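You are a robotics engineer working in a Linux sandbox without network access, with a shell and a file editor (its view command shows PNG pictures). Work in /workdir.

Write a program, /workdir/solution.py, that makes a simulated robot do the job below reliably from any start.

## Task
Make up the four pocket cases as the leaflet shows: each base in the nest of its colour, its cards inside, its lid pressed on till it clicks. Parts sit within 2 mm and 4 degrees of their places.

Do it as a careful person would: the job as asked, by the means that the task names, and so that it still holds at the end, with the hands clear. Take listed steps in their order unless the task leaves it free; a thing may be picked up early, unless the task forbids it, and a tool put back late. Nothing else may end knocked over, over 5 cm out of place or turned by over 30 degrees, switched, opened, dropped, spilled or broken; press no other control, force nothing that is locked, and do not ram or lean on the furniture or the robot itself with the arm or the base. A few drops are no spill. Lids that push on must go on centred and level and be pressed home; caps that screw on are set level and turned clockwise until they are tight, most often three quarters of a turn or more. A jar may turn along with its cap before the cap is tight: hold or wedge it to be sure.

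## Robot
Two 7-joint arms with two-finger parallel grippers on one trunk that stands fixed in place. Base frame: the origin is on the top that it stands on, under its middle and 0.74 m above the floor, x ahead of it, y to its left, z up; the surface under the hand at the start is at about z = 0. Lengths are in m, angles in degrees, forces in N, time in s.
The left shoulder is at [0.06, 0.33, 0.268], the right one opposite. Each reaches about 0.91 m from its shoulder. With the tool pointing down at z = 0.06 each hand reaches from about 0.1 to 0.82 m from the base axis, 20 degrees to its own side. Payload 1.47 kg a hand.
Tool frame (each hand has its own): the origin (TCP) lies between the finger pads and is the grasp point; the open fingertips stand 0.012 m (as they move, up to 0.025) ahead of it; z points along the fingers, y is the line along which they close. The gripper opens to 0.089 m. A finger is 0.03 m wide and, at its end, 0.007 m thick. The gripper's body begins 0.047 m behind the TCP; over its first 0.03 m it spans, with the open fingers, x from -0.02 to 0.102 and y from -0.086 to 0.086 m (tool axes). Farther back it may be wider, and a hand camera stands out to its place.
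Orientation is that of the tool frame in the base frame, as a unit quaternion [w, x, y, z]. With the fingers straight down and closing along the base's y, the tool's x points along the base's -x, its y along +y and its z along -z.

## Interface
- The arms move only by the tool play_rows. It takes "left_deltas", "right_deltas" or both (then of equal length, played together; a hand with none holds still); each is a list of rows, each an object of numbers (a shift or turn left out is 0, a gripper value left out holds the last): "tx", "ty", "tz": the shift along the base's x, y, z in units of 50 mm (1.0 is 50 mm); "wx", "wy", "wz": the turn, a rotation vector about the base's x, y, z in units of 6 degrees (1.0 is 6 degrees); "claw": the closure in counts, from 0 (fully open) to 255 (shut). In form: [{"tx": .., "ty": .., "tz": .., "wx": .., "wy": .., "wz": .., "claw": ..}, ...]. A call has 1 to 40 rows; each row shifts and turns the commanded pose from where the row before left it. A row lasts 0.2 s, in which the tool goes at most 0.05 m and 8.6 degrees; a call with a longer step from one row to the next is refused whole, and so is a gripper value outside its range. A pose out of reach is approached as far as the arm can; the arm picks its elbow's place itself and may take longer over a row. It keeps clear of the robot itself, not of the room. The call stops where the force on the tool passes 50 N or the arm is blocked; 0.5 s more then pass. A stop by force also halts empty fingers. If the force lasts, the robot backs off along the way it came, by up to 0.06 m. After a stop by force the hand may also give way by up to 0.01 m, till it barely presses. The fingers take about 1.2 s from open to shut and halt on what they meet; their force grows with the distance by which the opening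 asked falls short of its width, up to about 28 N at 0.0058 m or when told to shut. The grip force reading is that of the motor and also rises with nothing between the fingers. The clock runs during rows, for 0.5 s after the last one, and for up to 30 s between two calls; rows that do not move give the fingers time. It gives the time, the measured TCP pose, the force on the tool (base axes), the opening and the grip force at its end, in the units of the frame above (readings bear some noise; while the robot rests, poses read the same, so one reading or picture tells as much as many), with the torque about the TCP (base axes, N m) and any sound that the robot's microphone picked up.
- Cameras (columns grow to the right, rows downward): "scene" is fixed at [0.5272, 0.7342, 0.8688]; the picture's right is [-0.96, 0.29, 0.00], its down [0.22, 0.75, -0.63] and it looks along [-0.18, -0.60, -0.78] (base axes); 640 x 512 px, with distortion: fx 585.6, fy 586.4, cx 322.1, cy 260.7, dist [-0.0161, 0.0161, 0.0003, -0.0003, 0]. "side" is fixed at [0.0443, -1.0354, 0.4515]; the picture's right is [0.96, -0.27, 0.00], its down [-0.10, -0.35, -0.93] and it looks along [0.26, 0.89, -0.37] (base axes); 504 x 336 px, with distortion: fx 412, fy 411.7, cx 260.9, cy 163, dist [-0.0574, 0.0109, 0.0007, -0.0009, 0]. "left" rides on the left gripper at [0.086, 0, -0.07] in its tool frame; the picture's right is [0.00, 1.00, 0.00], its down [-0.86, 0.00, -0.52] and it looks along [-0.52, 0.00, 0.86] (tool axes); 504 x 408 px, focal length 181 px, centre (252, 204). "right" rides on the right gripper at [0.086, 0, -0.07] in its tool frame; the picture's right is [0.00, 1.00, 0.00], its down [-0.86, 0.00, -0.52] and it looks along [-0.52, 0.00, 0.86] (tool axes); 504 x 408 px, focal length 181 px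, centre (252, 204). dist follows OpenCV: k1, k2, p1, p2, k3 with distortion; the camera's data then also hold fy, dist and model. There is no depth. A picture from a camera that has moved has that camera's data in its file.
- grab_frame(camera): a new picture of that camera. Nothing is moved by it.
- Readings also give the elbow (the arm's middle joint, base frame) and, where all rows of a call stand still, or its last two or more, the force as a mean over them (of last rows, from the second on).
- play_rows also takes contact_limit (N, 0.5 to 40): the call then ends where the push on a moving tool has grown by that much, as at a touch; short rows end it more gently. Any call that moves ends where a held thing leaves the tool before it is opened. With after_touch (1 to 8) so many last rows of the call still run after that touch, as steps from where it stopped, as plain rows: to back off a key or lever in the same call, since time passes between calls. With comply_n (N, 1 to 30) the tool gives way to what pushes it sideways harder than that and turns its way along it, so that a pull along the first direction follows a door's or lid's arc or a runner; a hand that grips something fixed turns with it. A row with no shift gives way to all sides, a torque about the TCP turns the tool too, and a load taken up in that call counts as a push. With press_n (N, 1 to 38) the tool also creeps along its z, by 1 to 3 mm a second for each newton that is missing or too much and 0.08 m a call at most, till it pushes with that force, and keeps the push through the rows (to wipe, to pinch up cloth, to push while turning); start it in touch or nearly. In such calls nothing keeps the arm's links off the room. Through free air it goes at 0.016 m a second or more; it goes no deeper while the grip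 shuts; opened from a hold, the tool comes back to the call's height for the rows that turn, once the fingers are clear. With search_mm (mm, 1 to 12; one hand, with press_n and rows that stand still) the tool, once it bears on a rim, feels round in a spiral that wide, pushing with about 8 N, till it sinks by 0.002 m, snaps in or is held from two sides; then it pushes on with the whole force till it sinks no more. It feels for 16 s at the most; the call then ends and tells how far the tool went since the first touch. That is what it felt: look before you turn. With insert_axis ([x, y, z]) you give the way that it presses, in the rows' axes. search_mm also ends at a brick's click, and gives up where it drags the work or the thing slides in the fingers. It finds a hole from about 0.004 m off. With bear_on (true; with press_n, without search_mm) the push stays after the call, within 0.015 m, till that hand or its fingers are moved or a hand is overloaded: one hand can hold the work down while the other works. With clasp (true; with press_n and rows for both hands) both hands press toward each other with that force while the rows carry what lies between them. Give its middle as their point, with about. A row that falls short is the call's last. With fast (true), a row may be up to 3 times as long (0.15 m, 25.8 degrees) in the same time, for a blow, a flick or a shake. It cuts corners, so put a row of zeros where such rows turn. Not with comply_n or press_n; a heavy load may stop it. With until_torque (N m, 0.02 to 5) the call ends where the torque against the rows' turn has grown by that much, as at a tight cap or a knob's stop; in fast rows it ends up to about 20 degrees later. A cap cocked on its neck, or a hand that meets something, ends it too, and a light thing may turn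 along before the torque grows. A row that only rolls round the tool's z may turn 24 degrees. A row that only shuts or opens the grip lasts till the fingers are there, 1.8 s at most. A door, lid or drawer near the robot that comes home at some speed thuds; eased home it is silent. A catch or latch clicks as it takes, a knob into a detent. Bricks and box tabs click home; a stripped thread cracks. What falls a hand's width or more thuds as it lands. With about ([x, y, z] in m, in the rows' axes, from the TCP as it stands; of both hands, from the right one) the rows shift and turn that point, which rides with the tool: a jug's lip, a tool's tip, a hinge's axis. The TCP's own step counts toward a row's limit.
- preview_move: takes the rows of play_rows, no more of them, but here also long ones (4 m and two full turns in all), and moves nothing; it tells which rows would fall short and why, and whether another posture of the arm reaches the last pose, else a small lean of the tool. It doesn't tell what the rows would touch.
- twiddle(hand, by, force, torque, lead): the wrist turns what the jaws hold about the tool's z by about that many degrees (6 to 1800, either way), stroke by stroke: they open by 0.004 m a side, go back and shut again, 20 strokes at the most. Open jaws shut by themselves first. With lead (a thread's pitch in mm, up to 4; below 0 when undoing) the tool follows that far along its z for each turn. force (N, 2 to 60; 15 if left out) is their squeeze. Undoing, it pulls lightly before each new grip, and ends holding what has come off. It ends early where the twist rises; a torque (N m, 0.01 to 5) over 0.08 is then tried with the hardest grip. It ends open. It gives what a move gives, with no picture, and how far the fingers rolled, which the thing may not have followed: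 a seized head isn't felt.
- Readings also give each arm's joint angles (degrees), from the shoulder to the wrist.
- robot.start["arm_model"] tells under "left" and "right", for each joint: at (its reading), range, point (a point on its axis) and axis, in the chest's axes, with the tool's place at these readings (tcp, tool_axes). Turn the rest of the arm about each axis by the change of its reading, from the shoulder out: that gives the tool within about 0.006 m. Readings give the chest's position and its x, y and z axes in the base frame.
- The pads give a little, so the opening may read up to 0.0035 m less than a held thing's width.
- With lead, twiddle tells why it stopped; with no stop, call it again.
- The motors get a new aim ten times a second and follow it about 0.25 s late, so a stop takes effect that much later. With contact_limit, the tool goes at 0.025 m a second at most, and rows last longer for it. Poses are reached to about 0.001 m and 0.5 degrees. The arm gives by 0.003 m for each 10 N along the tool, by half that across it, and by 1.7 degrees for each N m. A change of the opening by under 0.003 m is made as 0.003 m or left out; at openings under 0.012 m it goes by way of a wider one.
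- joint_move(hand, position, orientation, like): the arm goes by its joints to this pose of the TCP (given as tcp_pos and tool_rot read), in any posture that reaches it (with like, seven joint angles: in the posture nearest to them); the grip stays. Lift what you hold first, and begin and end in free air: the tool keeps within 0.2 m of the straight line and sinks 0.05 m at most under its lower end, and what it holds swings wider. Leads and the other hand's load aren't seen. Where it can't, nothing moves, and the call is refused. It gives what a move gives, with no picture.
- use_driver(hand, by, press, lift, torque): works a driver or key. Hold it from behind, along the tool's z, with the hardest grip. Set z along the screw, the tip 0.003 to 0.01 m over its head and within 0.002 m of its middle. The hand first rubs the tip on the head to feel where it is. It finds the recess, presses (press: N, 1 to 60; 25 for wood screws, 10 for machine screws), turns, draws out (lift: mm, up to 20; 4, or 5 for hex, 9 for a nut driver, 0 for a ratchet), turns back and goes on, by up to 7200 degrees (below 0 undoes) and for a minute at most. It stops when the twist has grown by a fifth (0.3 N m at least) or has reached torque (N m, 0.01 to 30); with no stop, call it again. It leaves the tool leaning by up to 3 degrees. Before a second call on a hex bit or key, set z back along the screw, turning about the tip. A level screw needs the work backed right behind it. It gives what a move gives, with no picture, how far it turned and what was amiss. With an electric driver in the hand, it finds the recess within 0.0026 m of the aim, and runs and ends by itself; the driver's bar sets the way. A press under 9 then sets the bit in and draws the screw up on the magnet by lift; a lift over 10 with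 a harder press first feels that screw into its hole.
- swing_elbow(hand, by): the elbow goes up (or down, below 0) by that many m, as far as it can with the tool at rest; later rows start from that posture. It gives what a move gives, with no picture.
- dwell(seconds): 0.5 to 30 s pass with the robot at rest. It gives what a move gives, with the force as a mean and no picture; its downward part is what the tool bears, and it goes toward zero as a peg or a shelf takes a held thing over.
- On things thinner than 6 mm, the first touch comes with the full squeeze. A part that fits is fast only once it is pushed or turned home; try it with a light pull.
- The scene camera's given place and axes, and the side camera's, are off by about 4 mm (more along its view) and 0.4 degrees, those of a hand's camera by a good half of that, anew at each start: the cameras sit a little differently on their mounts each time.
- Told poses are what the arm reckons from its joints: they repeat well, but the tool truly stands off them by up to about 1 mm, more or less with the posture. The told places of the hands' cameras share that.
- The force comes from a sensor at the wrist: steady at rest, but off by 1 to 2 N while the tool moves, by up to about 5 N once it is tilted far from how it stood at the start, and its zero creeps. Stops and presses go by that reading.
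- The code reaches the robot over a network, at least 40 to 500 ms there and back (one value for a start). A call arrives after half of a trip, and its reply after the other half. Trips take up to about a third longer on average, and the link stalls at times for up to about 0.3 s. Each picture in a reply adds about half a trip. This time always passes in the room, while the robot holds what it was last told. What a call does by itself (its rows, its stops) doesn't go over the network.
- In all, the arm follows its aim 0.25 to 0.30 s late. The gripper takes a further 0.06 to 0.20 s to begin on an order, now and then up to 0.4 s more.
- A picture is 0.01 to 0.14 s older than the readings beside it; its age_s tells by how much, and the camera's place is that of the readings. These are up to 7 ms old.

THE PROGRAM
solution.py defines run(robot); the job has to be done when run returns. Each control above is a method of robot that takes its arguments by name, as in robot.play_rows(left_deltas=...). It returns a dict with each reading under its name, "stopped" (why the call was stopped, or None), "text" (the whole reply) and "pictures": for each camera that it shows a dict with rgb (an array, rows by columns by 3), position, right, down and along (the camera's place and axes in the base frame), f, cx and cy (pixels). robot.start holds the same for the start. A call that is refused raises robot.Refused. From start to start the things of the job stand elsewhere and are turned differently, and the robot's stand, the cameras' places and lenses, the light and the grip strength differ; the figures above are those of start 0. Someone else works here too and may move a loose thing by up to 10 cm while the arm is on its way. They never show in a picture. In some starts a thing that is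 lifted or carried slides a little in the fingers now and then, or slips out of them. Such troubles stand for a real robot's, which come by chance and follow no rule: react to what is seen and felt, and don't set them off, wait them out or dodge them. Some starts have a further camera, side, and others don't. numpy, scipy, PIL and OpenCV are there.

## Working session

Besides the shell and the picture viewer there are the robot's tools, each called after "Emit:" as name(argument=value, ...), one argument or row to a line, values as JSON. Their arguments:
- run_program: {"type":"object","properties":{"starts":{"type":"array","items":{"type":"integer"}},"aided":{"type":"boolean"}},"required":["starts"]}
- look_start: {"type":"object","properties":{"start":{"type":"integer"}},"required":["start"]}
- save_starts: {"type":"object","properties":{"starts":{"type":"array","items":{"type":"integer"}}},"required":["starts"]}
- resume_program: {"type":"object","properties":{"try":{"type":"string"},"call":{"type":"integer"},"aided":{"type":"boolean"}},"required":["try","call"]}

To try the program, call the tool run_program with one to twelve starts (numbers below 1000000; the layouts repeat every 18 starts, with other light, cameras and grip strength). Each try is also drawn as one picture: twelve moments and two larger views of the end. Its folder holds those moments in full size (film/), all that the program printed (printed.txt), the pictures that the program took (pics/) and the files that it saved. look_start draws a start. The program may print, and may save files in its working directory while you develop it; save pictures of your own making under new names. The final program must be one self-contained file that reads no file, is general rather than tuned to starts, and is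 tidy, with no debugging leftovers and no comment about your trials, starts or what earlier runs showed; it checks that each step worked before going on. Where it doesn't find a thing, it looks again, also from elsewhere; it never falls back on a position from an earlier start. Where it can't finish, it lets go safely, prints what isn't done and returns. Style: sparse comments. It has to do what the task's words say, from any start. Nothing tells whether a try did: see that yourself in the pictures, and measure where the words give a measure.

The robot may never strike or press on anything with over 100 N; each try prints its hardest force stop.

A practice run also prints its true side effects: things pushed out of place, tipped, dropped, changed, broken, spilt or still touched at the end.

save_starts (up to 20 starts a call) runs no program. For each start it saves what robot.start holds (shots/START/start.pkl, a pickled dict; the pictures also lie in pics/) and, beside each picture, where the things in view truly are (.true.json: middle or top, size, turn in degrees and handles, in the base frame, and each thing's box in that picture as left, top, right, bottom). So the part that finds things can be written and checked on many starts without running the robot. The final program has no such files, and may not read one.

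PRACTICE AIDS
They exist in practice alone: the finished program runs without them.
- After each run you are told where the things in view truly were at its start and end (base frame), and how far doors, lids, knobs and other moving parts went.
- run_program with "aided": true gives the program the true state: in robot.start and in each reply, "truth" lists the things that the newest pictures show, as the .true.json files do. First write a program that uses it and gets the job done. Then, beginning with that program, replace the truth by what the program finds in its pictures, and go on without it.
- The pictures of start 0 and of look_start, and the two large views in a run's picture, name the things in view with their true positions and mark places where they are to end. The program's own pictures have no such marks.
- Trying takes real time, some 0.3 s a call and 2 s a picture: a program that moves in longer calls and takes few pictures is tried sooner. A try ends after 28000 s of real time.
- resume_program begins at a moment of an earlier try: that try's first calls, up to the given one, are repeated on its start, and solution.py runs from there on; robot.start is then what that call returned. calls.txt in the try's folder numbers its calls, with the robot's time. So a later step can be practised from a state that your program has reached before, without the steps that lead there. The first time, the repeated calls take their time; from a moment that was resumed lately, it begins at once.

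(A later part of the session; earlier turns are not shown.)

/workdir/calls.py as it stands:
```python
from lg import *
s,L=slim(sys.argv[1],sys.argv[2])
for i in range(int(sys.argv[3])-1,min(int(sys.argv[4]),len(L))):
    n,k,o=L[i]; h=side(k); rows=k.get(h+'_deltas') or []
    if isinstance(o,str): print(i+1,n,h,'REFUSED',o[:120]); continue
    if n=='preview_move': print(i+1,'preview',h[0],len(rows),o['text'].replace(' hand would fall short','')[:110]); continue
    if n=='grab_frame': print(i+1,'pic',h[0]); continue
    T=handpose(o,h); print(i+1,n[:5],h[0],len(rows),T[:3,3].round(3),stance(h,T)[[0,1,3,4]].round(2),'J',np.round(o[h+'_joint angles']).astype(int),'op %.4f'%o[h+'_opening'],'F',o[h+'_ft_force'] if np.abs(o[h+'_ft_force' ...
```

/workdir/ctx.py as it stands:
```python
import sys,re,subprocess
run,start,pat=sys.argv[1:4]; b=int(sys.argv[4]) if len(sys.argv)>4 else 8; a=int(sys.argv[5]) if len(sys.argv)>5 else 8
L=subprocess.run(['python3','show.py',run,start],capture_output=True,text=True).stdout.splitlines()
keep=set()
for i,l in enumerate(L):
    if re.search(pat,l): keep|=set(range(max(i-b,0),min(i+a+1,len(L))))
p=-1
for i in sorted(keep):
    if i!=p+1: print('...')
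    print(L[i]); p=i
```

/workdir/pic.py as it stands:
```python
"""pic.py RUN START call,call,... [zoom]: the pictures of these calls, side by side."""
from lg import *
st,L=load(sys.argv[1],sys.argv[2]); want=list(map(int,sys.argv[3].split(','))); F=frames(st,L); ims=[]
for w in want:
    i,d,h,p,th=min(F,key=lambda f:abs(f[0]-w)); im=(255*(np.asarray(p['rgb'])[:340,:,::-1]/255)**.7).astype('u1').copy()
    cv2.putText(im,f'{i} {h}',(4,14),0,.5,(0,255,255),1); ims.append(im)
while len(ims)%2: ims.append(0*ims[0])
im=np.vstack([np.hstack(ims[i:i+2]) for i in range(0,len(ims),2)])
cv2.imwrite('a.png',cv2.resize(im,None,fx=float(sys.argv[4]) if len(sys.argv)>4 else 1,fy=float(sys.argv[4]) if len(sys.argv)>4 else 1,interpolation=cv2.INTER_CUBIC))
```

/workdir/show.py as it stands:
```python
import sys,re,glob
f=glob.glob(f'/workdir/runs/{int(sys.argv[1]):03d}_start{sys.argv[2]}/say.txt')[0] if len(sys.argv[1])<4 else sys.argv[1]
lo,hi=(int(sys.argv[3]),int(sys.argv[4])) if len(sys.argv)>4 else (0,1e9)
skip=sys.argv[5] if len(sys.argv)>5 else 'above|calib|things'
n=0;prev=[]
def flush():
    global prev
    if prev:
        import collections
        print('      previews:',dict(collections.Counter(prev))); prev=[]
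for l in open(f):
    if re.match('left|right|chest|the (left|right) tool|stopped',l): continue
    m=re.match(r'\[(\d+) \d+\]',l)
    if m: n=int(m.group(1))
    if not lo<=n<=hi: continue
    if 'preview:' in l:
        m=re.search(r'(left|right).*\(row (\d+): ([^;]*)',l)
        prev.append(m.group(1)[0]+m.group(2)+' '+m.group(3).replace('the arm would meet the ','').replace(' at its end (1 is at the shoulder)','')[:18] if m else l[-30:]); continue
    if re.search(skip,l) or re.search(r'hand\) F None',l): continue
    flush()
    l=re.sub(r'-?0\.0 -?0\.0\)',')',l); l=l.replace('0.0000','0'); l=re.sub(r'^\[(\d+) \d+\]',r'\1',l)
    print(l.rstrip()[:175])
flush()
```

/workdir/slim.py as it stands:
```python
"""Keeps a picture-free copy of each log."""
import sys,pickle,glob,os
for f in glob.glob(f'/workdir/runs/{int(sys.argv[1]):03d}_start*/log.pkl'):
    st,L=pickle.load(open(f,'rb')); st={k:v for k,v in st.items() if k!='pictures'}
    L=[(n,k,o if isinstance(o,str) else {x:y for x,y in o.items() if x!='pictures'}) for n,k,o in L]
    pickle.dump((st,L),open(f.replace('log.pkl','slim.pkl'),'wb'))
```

```bash
cd /workdir; python3 slim.py 22 >/dev/null; for d in runs/022_start*; do echo $d snaps $(grep -c "pressed.* [1-9]$" $d/say.txt) presses $(grep -c pressed $d/say.txt) downs $(grep -c " down \[" $d/say.txt) setdowns $(grep -c "set down" $d/say.txt) blocked $(grep -c "blocked" $d/say.txt); done; cat runs/022_start87/printed.txt; python3 ctx.py 22 87 "didn't go in" 44 26 | grep -v "stopped in row" | cut -c1-170; grep -h pressed runs/022_start89/say.txt
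```

```text
runs/022_start73 snaps 4 presses 4 downs 12 setdowns 3 blocked 0
runs/022_start74 snaps 4 presses 4 downs 12 setdowns 5 blocked 0
runs/022_start75 snaps 4 presses 4 downs 13 setdowns 2 blocked 0
runs/022_start78 snaps 4 presses 4 downs 15 setdowns 0 blocked 0
runs/022_start79 snaps 4 presses 4 downs 15 setdowns 2 blocked 0
runs/022_start80 snaps 4 presses 4 downs 23 setdowns 5 blocked 0
runs/022_start83 snaps 4 presses 4 downs 16 setdowns 7 blocked 0
runs/022_start85 snaps 4 presses 4 downs 19 setdowns 5 blocked 0
runs/022_start86 snaps 4 presses 4 downs 26 setdowns 4 blocked 0
runs/022_start87 snaps 4 presses 4 downs 31 setdowns 4 blocked 0
runs/022_start88 snaps 4 presses 4 downs 12 setdowns 1 blocked 0
runs/022_start89 snaps 3 presses 7 downs 12 setdowns 5 blocked 0
green lid: it didn't go in
...
139 plan right (0.1921 0.2393 -0 | 12.1 ) grip (11.0 0.0 37.1 | 0.0 ) 0.066 turn 0 ev 0.0 w 2.3 [ 75.97   0.59 296.08]
148   in hand 0.0500 (-0.4 0.2 0.6 | -0.1 0.1 0.1) sup 0.97 sc 0.67
150   hover jig (-0.1 -0.1 -0.1 | -0.0 -0.1 -0.0) part (-0.1 -0.0 0.1 | -0.0 ) [0.97 0.96]
152   down [0. 0.] (0.3 0.5 0.0 | -0.1 0.1 0.1)
155 == card pack green
156 plan right (0.2536 -0.3842 -0 | -87.4 ) grip (0.0 0.0 37.1 | 0.0 ) 0.066 turn 0 ev 0.0 w 1.1 [-15.65   0.2  288.21]
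163   in hand 0.0500 (0.3 0.1 0.0 | 0.1 -0.2 -0.0) sup 0.97 sc 0.73
165   hover jig (-0.3 0.3 -0.2 | 0.0 -0.1 0.0) part (-0.1 0.1 0.1 | 0.0 ) [0.97 0.97]
167   down [0. 0.] (0.8 0.3 0.1 | -0.2 0.1 0.1)
170 == card pack blue
171 plan right (0.4587 -0.2599 0.0001 | 91.8 ) grip (-32.6 -3.9 31.1 | -160.0 3) 0.08 turn None ev 0.0 w 1.5 [ -9.73   0.46 301.53]
176 plan right (0.4577 -0.2595 0.0002 | 91.8 ) grip (0.0 0.0 37.1 | 180.0 ) 0.066 turn 0 ev 0.0 w 5.0 [ 10.06   0.4  261.75]
182   in hand 0.0500 (-0.0 -0.0 -0.4 | 0.0 -0.3 0.2) sup 0.94 sc 0.80
184   hover jig (-0.2 -0.2 -0.4 | 0.0 ) part (0.0 -0.1 -0.1 | 0.0 -0.1 0.0) [0.95 0.93]
186   down [0. 0.] (0.1 0.4 -0.0 | 0.2 0.2 -0.1)
189 == card pack red
193 plan left (0.4063 0.2581 0.0001 | 7.8 ) grip (0.0 0.0 37.1 | 180.0 ) 0.066 turn 0 ev 0.0 w 2.2 [-11.73   0.35 199.57]
201   in hand 0.0500 (-0.9 -0.1 -0.0 | 0.0 0.2 0.1) sup 0.92 sc 0.68
203   hover jig (-0.6 -0.4 -0.1 | 0.0 -0.1 0.0) part (0.1 0.0 0.1 | -0.0 -0.1 -0.0) [0.92 0.91]
205   down [0. 0.] (-0.3 0.1 0.0 | 0.1 0.0 0.1)
208 == lid green
      previews: {"l10 robot's body": 6, 'r8 other arm': 2}
221 plan left (0.1867 0.3827 0.0003 | 121.5 ) grip (36.8 0.0 29.5 | 0.0 45.0 0.0) 0.074 turn None ev 4.4 w 3.3 [86.05  0.23 35.48]
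      previews: {"l3 robot's body": 2, "l10 robot's body": 2}
229 plan left (0.1865 0.3838 0.0001 | 121.5 ) grip (-21.5 0.0 29.7 | 180.0 3) 0.074 turn None ev 10.6 w 5.1 [-19.07   0.21 320.55]
237 lookout left [ 75.     0.28   0.24 225.  ] 4
238 plan left (0.2733 0.3319 -0 | 126.0 ) grip (0.0 0.0 29.0 | 180.0 ) 0.074 turn 0 ev 0.4 w 1.7 [  0.52   0.21 305.5 ]
246   in hand 0.0592 (0.3 -0.8 0.2 | 0.0 -0.1 -0.0) sup 0.74 sc 0.69
248   hover jig (-0.3 -0.0 -0.1 | 0.0 ) part (0.1 -0.1 0.1 | 0.1 ) [0.8  0.85]
250   down [0. 0.] (-0.1 -0.1 22.1 | 0.1 0.1 0.1)
251   down [1.2 0. ] (1.2 0.3 22.1 | 0.1 0.1 0.1)
252   down [-1.2  0. ] (-2.0 0.2 21.9 | 0.1 0.1 0.1)
253   down [0.6 1. ] (0.7 1.2 22.2 | 0.1 0.1 0.1)
254   down [-0.6 -1. ] (-0.8 -1.0 22.3 | 0.1 0.1 0.1)
255   down [-0.6  1. ] (-1.1 1.1 22.3 | 0.1 0.1 0.1)
256   down [ 0.6 -1. ] (0.5 -0.9 22.1 | 0.1 0.1 0.1)
257   down [2.4 0. ] (2.2 0.3 22.2 | 0.1 0.1 0.1)
258   down [1.7 1.7] (1.3 2.0 22.1 | 0.1 0.1 0.1)
259   down [0.  2.4] (-0.1 2.1 22.2 | 0.1 0.1 0.1)
260   down [-1.7  1.7] (-2.1 1.7 22.0 | 0.1 0.1 0.0)
261   down [-2.4  0. ] (-3.0 -0.2 22.2 | 0.1 0.1 0.1)
262   down [-1.7 -1.7] (-2.1 -2.0 22.1 | 0.1 0.1 0.1)
263   down [-0.  -2.4] (0.1 -3.1 22.0 | 0.1 0.1 0.1)
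264   down [ 1.7 -1.7] (1.4 -1.6 22.2 | 0.1 0.1 0.1)
green lid: it didn't go in
265 == lid green
269   set down (0.1503 -0.0005 0.0005 | -0.1 -0.0 0.1)
275 plan left (0.1498 0.0004 0 | 0.1 ) grip (0.0 0.0 29.0 | 180.0 ) 0.074 turn 0 ev 5.9 w 4.2 [-74.76   0.34 254.86]
280   felt 0.0085
283 plan left (0.1498 0.0004 0.0001 | 0.2 ) grip (0.0 0.0 29.0 | 180.0 ) 0.074 turn None ev 10.4 w 4.6 [-74.76   0.34 254.93]
286 plan left (0.1501 0.0022 0 | -0.1 ) grip (0.0 0.0 29.0 | 180.0 ) 0.074 turn None ev 14.8 w 4.6 [-74.63   0.34 254.52]
291 == lid green
295   set down (0.1502 0.0598 0.0004 | 29.8 0.2 -0.2)
299 plan left (0.1502 0.0587 0 | 30.0 ) grip (52.4 0.0 28.6 | 0.0 55.0 0.0) 0.074 turn None ev 9.8 w 5.0 [-24.85   0.34  54.8 ]
304 plan left (0.1504 0.0588 -0.0002 | 29.9 ) grip (52.4 0.0 28.6 | 0.0 55.0 0.0) 0.074 turn None ev 14.2 w 4.0 [-24.86   0.34  54.74]
311 == lid green
315   set down (0.1804 0.1200 0.0012 | -180.0 0.1 0.2)
321 plan left (0.1800 0.1200 0 | 180.0 ) grip (0.0 0.0 29.0 | 180.0 ) 0.074 turn 180 ev 2.2 w 1.5 [-60.26   0.24  60.26]
327   felt 0.0253
334   in hand 0.0592 (-0.5 -0.1 -0.7 | -0.0 0.1 -0.2) sup 0.84 sc 0.68
336   hover jig (0.3 -0.2 0.4 | 0.0 ) part (0.0 -0.0 0.1 | -0.0 -0.1 0.0) [0.87 0.86]
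338   down [0. 0.] (0.0 -0.4 0.9 | 0.0 0.1 -0.0)
346   pressed (0.8 -0.0 -0.1 | 0.1 0.1 -0.2) 1
347 == lid blue
348 plan left (0.4436 0.4071 0.0002 | 116.2 ) grip (0.0 0.0 29.0 | 0.0 ) 0.074 turn 0 ev 6.9 w 2.6 [ 11.37   0.39 104.79]
356   in hand 0.0592 (0.0 0.1 -0.1 | 0.1 -0.0 0.2) sup 0.70 sc 0.68
358   hover jig (0.0 0.2 0.1 | 0.0 ) part (-0.3 0.0 0.1 | -0.0 0.1 -0.0) [0.77 0.84]
360   down [0. 0.] (0.2 -0.3 1.3 | 0.0 0.2 -0.1)
366   pressed (1.0 -1.3 -0.3 | -0.0 ) 1
[269 415]   pressed (-0.7 0.6 1.5 | -0.2 0.1 0.1) 0
[272 421]   pressed (-0.8 1.7 1.6 | -0.2 0.1 0.3) 0
[275 426]   pressed (21.3 1.9 1.5 | -0.2 0.1 0.3) 0
[278 432]   pressed (-22.7 1.0 1.4 | -0.2 0.0 0.1) 0
[324 508]   pressed (-1.0 0.0 -0.4 | -0.4 0.1 0.1) 1
[346 543]   pressed (-0.7 -0.7 -0.3 | 0.1 0.1 0.1) 1
[365 573]   pressed (-0.3 0.1 -0.3 | -0.0 -0.1 -0.1) 1
```

```bash
cd /workdir && python3 show.py 22 89 195 282 | cut -c1-200; python3 calls.py 22 89 250 281 | cut -c1-190; grep -c snap runs/022_start89/say.txt; tail -5 runs/022_start89/printed.txt
```

```text
195 == card pack black
199 plan left (0.1245 0.0305 0.0001 | -124.7 ) grip (0.0 0.0 37.1 | 0.0 ) 0.066 turn 0 ev 0.0 w 1.8 [-77.85   0.31 313.15]
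206   in hand 0.0502 (-0.4 0.0 -0.1 | -0.1 -0.0 0.2) sup 0.97 sc 0.73
208   hover jig (-0.2 0.2 -0.1 | -0.0 ) part (-0.0 -0.0 -0.1 | 0.0 ) [0.97 0.95]
210   down [0. 0.] (-0.3 -0.1 0.0 | 0.2 -0.0 -0.2)
215 == card pack red
216 plan left (0.2664 0.2505 0.0001 | -13.3 ) grip (0.0 0.0 37.1 | 180.0 ) 0.066 turn 0 ev 0.0 w 2.0 [-21.06   0.22 187.74]
223   in hand 0.0502 (-0.2 0.0 -0.1 | -0.2 0.1 -0.0) sup 0.88 sc 0.65
225   hover jig (-0.6 0.2 -0.0 | -0.0 ) part (0.1 0.0 0.0 | -0.1 -0.1 -0.0) [0.88 0.84]
227   down [0. 0.] (-0.4 0.6 0.2 | -0.0 0.1 0.1)
230 == lid green
231 plan left (0.2530 0.1473 0.0004 | 0.8 ) grip (0.0 0.0 29.0 | 180.0 ) 0.074 turn 0 ev 4.3 w 3.9 [-43.43   0.27 224.26]
237   in hand 0.0593 (0.4 -0.0 -0.4 | -0.1 -0.0 -0.1) sup 0.52 sc 0.61
239   hover jig (-0.1 -0.1 -0.2 | 0.0 ) part (0.0 -0.0 -0.1 | -0.0 -0.2 0.0) [0.64 0.08]
green lid: it has shifted in the fingers
239 == lid green
243   set down (0.3001 -0.0602 0.0053 | -0.1 0.1 -0.1)
247 plan left (0.3000 -0.0603 0.0001 | -0.1 ) grip (0.0 0.0 29.0 | 180.0 ) 0.074 turn 0 ev 5.7 w 5.0 [-58.41   0.46 238.34]
252   felt 0.0257
259   in hand 0.0593 (0.5 -0.0 -0.2 | -0.1 -0.1 -0.1) sup 0.65 sc 0.61
261   hover jig (-0.1 0.2 -0.1 | 0.0 ) part (0.5 0.0 0.0 | 0.0 -0.2 -0.0) [0.69 0.8 ]
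263   down [0. 0.] (-0.3 0.5 1.0 | -0.3 0.2 0.0)
264     left None snap [ 0.2923 -0.199   0.045 ] [-0.2, -0.3, 0.0]
269   pressed (-0.7 0.6 1.5 | -0.2 0.1 0.1) 0
272   pressed (-0.8 1.7 1.6 | -0.2 0.1 0.3) 0
275   pressed (21.3 1.9 1.5 | -0.2 0.1 0.3) 0
278   pressed (-22.7 1.0 1.4 | -0.2 0.0 0.1) 0
279 == lid blue
250 play_ l 1 [ 0.3   -0.06   0.074] [-58.38   0.46 238.38  -0.11] J [ 65  12  -7 130   2  38  57] op 0.0000 F    
251 play_ l 2 [ 0.3   -0.06   0.056] [-58.38   0.46 238.38  -0.11] J [ 65  14  -7 131   3  35  56] op 0.0000 F    
252 play_ l 9 [ 0.3   -0.061  0.05 ] [-58.35   0.46 238.35  -0.11] J [ 65  15  -6 131   3  34  56] op 0.0000 F  stopped in row 4 (left hand): the force on the tool changed by as much as was 
253 play_ l 2 [ 0.3   -0.06   0.056] [-58.35   0.46 238.35  -0.11] J [ 65  14  -6 131   3  35  56] op 0.0000 F    
254 play_ l 2 [ 0.3   -0.06   0.074] [-58.34   0.46 238.34   0.11] J [ 65  12  -6 131   2  37  57] op 0.0547 F    
255 play_ l 1 [ 0.3   -0.06   0.074] [-58.35   0.46 238.35   0.11] J [ 65  12  -6 131   2  37  57] op 0.0749 F    
256 play_ l 2 [ 0.299 -0.061  0.046] [-58.5    0.46 238.5    0.11] J [ 65  16  -6 131   3  33  56] op 0.0749 F    
257 play_ l 6 [ 0.299 -0.061  0.029] [-58.47   0.46 238.47   0.11] J [ 64  18  -6 131   4  30  56] op 0.0749 F    
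258 play_ l 1 [ 0.299 -0.061  0.029] [-58.49   0.46 238.37  -0.11] J [ 64  18  -6 131   3  31  56] op 0.0593 F    
259 pic l
260 play_ l 8 [ 0.293 -0.198  0.078] [-66.19   0.58 246.07  -0.11] J [ 68  30  -2 101   2  49  65] op 0.0593 F    
261 pic l
262 play_ l 2 [ 0.293 -0.198  0.078] [-66.21   0.58 246.09  -0.11] J [ 68  31  -2 101   2  49  65] op 0.0593 F    
263 play_ l 20 [ 0.292 -0.199  0.045] [-66.27   0.58 246.15  -0.11] J [ 70  34  -4 102   3  45  64] op 0.0593 F  stopped in row 20 (left hand): the force on the tool changed by as much as wa
264 play_ l 1 [ 0.292 -0.199  0.045] [-66.27   0.58 246.15  -0.11] J [ 70  34  -4 102   3  45  64] op 0.0714 F   snap 
265 play_ l 2 [ 0.292 -0.199  0.09 ] [-66.28   0.58 246.16  -0.11] J [ 70  29  -4 100   2  50  65] op 0.0714 F    
266 pic l
267 play_ l 1 [ 0.292 -0.199  0.09 ] [-66.3    0.58 246.18  -0.11] J [ 70  30  -4 100   2  50  65] op 0.0000 F    
268 play_ l 2 [ 0.293 -0.199  0.072] [-66.2    0.58 246.09   0.11] J [ 69  31  -4 101   2  48  65] op 0.0000 F    
269 play_ l 15 [ 0.294 -0.199  0.066] [-66.2    0.58 246.08   0.11] J [ 69  32  -3 101   2  47  65] op 0.0000 F  stopped in row 13 (left hand): the force on the tool changed by as much as wa
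270 play_ l 2 [ 0.293 -0.199  0.088] [-66.27   0.58 246.16   0.11] J [ 69  30  -3 101   2  50  65] op 0.0000 F    
271 play_ l 2 [ 0.293 -0.199  0.072] [-66.26   0.58 246.14   0.11] J [ 69  31  -3 101   2  48  65] op 0.0000 F    
272 play_ l 15 [ 0.294 -0.2    0.066] [-66.19   0.58 246.08   0.11] J [ 69  32  -3 101   2  47  65] op 0.0000 F [-1.0, 1.2, 2.8] stopped in row 15 (left hand): the force on the tool changed 
273 play_ l 2 [ 0.294 -0.2    0.088] [-66.15   0.58 246.04   0.11] J [ 69  30  -3 101   2  49  65] op 0.0000 F    
274 play_ l 2 [ 0.272 -0.2    0.072] [-68.26   0.57 248.15   0.23] J [ 70  30  -2 104   2  46  67] op 0.0000 F    
275 play_ l 15 [ 0.272 -0.2    0.066] [-68.24   0.57 248.12   0.11] J [ 70  30  -2 104   2  46  67] op 0.0000 F [-0.8, 1.2, 2.8] stopped in row 13 (left hand): the force on the tool changed 
276 play_ l 2 [ 0.272 -0.199  0.088] [-68.2    0.57 248.2   -0.  ] J [ 70  28  -2 103   1  49  67] op 0.0000 F    
277 play_ l 3 [ 0.316 -0.199  0.072] [-64.21   0.59 244.09   0.  ] J [66 33 -3 98  2 49 63] op 0.0000 F    
278 play_ l 15 [ 0.316 -0.2    0.066] [-64.2    0.59 244.09   0.  ] J [66 33 -2 98  2 48 63] op 0.0000 F [-0.8, 1.1, 2.6] stopped in row 13 (left hand): the force on the tool changed by as m
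279 play_ l 2 [ 0.315 -0.199  0.088] [-64.2    0.59 244.2   -0.  ] J [66 31 -2 98  2 51 63] op 0.0000 F    
280 play_ l 30 [0.147 0.741 0.15 ] [ 78.15   0.42 244.29  -0.15] J [ -4 -12 -73 134 -14  50  75] op 0.0000 F    
281 swing l 0 [0.147 0.74  0.149] [ 78.07   0.42 244.37  -0.15] J [-28  -5 -49 134  -5  49  68] op 0.0000 F    REACH
4
green lid: it has shifted in the fingers
blue lid: it has shifted in the fingers
```

```bash
cd /workdir && python3 calls.py 22 87 221 247 | cut -c1-190; python3 pic.py 22 87 224,231,236,237,240,245
```

```text
221 preview l 20 every row is in reach
222 play_ l 26 [0.168 0.414 0.075] [86.09  0.23 35.38 45.09] J [ -57  -24  -30  173   17   66 -152] op 0.0743 F    
223 swing l 0 [0.168 0.414 0.075] [85.95  0.23 35.5  45.  ] J [ -72  -22  -12  172   24   68 -158] op 0.0743 F    REACH
224 pic l
225 preview l 13 left: row 3, 4 (row 3: the arm would meet the robot's body; short by 0.031 m and 0.0 degrees; another posture 
226 preview l 13 left: row 3, 4 (row 3: the arm would meet the robot's body; short by 0.031 m and 0.0 degrees; another posture 
227 preview l 17 left: row 10 (row 10: the arm would meet the robot's body; short by 0.027 m and 0.0 degrees; another posture o
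228 preview l 18 left: row 10 (row 10: the arm would meet the robot's body; short by 0.027 m and 0.0 degrees; another posture o
229 preview l 17 every row is in reach
230 play_ l 28 [0.198 0.365 0.075] [-18.99   0.21 320.62  30.  ] J [ 131  -28 -100  157  135  -60   17] op 0.0743 F    
231 swing l 0 [0.198 0.365 0.075] [-19.02   0.21 320.55  29.99] J [ 152  -13 -124  155  148  -51   -1] op 0.0743 F    REACH
232 joint l 0 [0.197 0.366 0.075] [-19.     0.21 320.42  29.87] J [ -7 -42  31 178  -1  62 135] op 0.0743 F    
233 pic l
234 preview l 13 every row is in reach
235 play_ l 13 [0.132 0.6   0.24 ] [ 75.23   0.28 225.02  -0.04] J [-45 -44 -25 148 -17  73  62] op 0.0743 F    
236 swing l 0 [0.132 0.6   0.24 ] [ 75.12   0.28 225.14  -0.1 ] J [-71 -39  -4 149  -2  70  47] op 0.0743 F    REACH
237 pic l
238 preview l 20 every row is in reach
239 play_ l 13 [0.273 0.332 0.074] [  0.68   0.21 305.22  -0.1 ] J [-23 -44  32 177  31  46 105] op 0.0743 F    
240 swing l 0 [0.273 0.332 0.074] [  0.71   0.21 305.19  -0.05] J [ -9 -40  12 178  12  42 117] op 0.0743 F    REACH
241 pic l
242 preview l 1 every row is in reach
243 play_ l 2 [0.272 0.332 0.046] [  0.63   0.21 305.78  -0.05] J [ -9 -32  13 180  14  32 117] op 0.0743 F    
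244 play_ l 6 [0.273 0.332 0.029] [  0.66   0.21 305.75  -0.05] J [ -9 -25  14 180  14  25 117] op 0.0743 F    
245 play_ l 1 [0.273 0.332 0.029] [  0.66   0.21 305.75  -0.05] J [ -9 -25  14 180  14  25 117] op 0.0592 F    
246 pic l
247 play_ l 23 [0.292 0.002 0.077] [-54.69   0.4  234.81   0.11] J [ 22   3  33 142  -3  35  57] op 0.0592 F    
```

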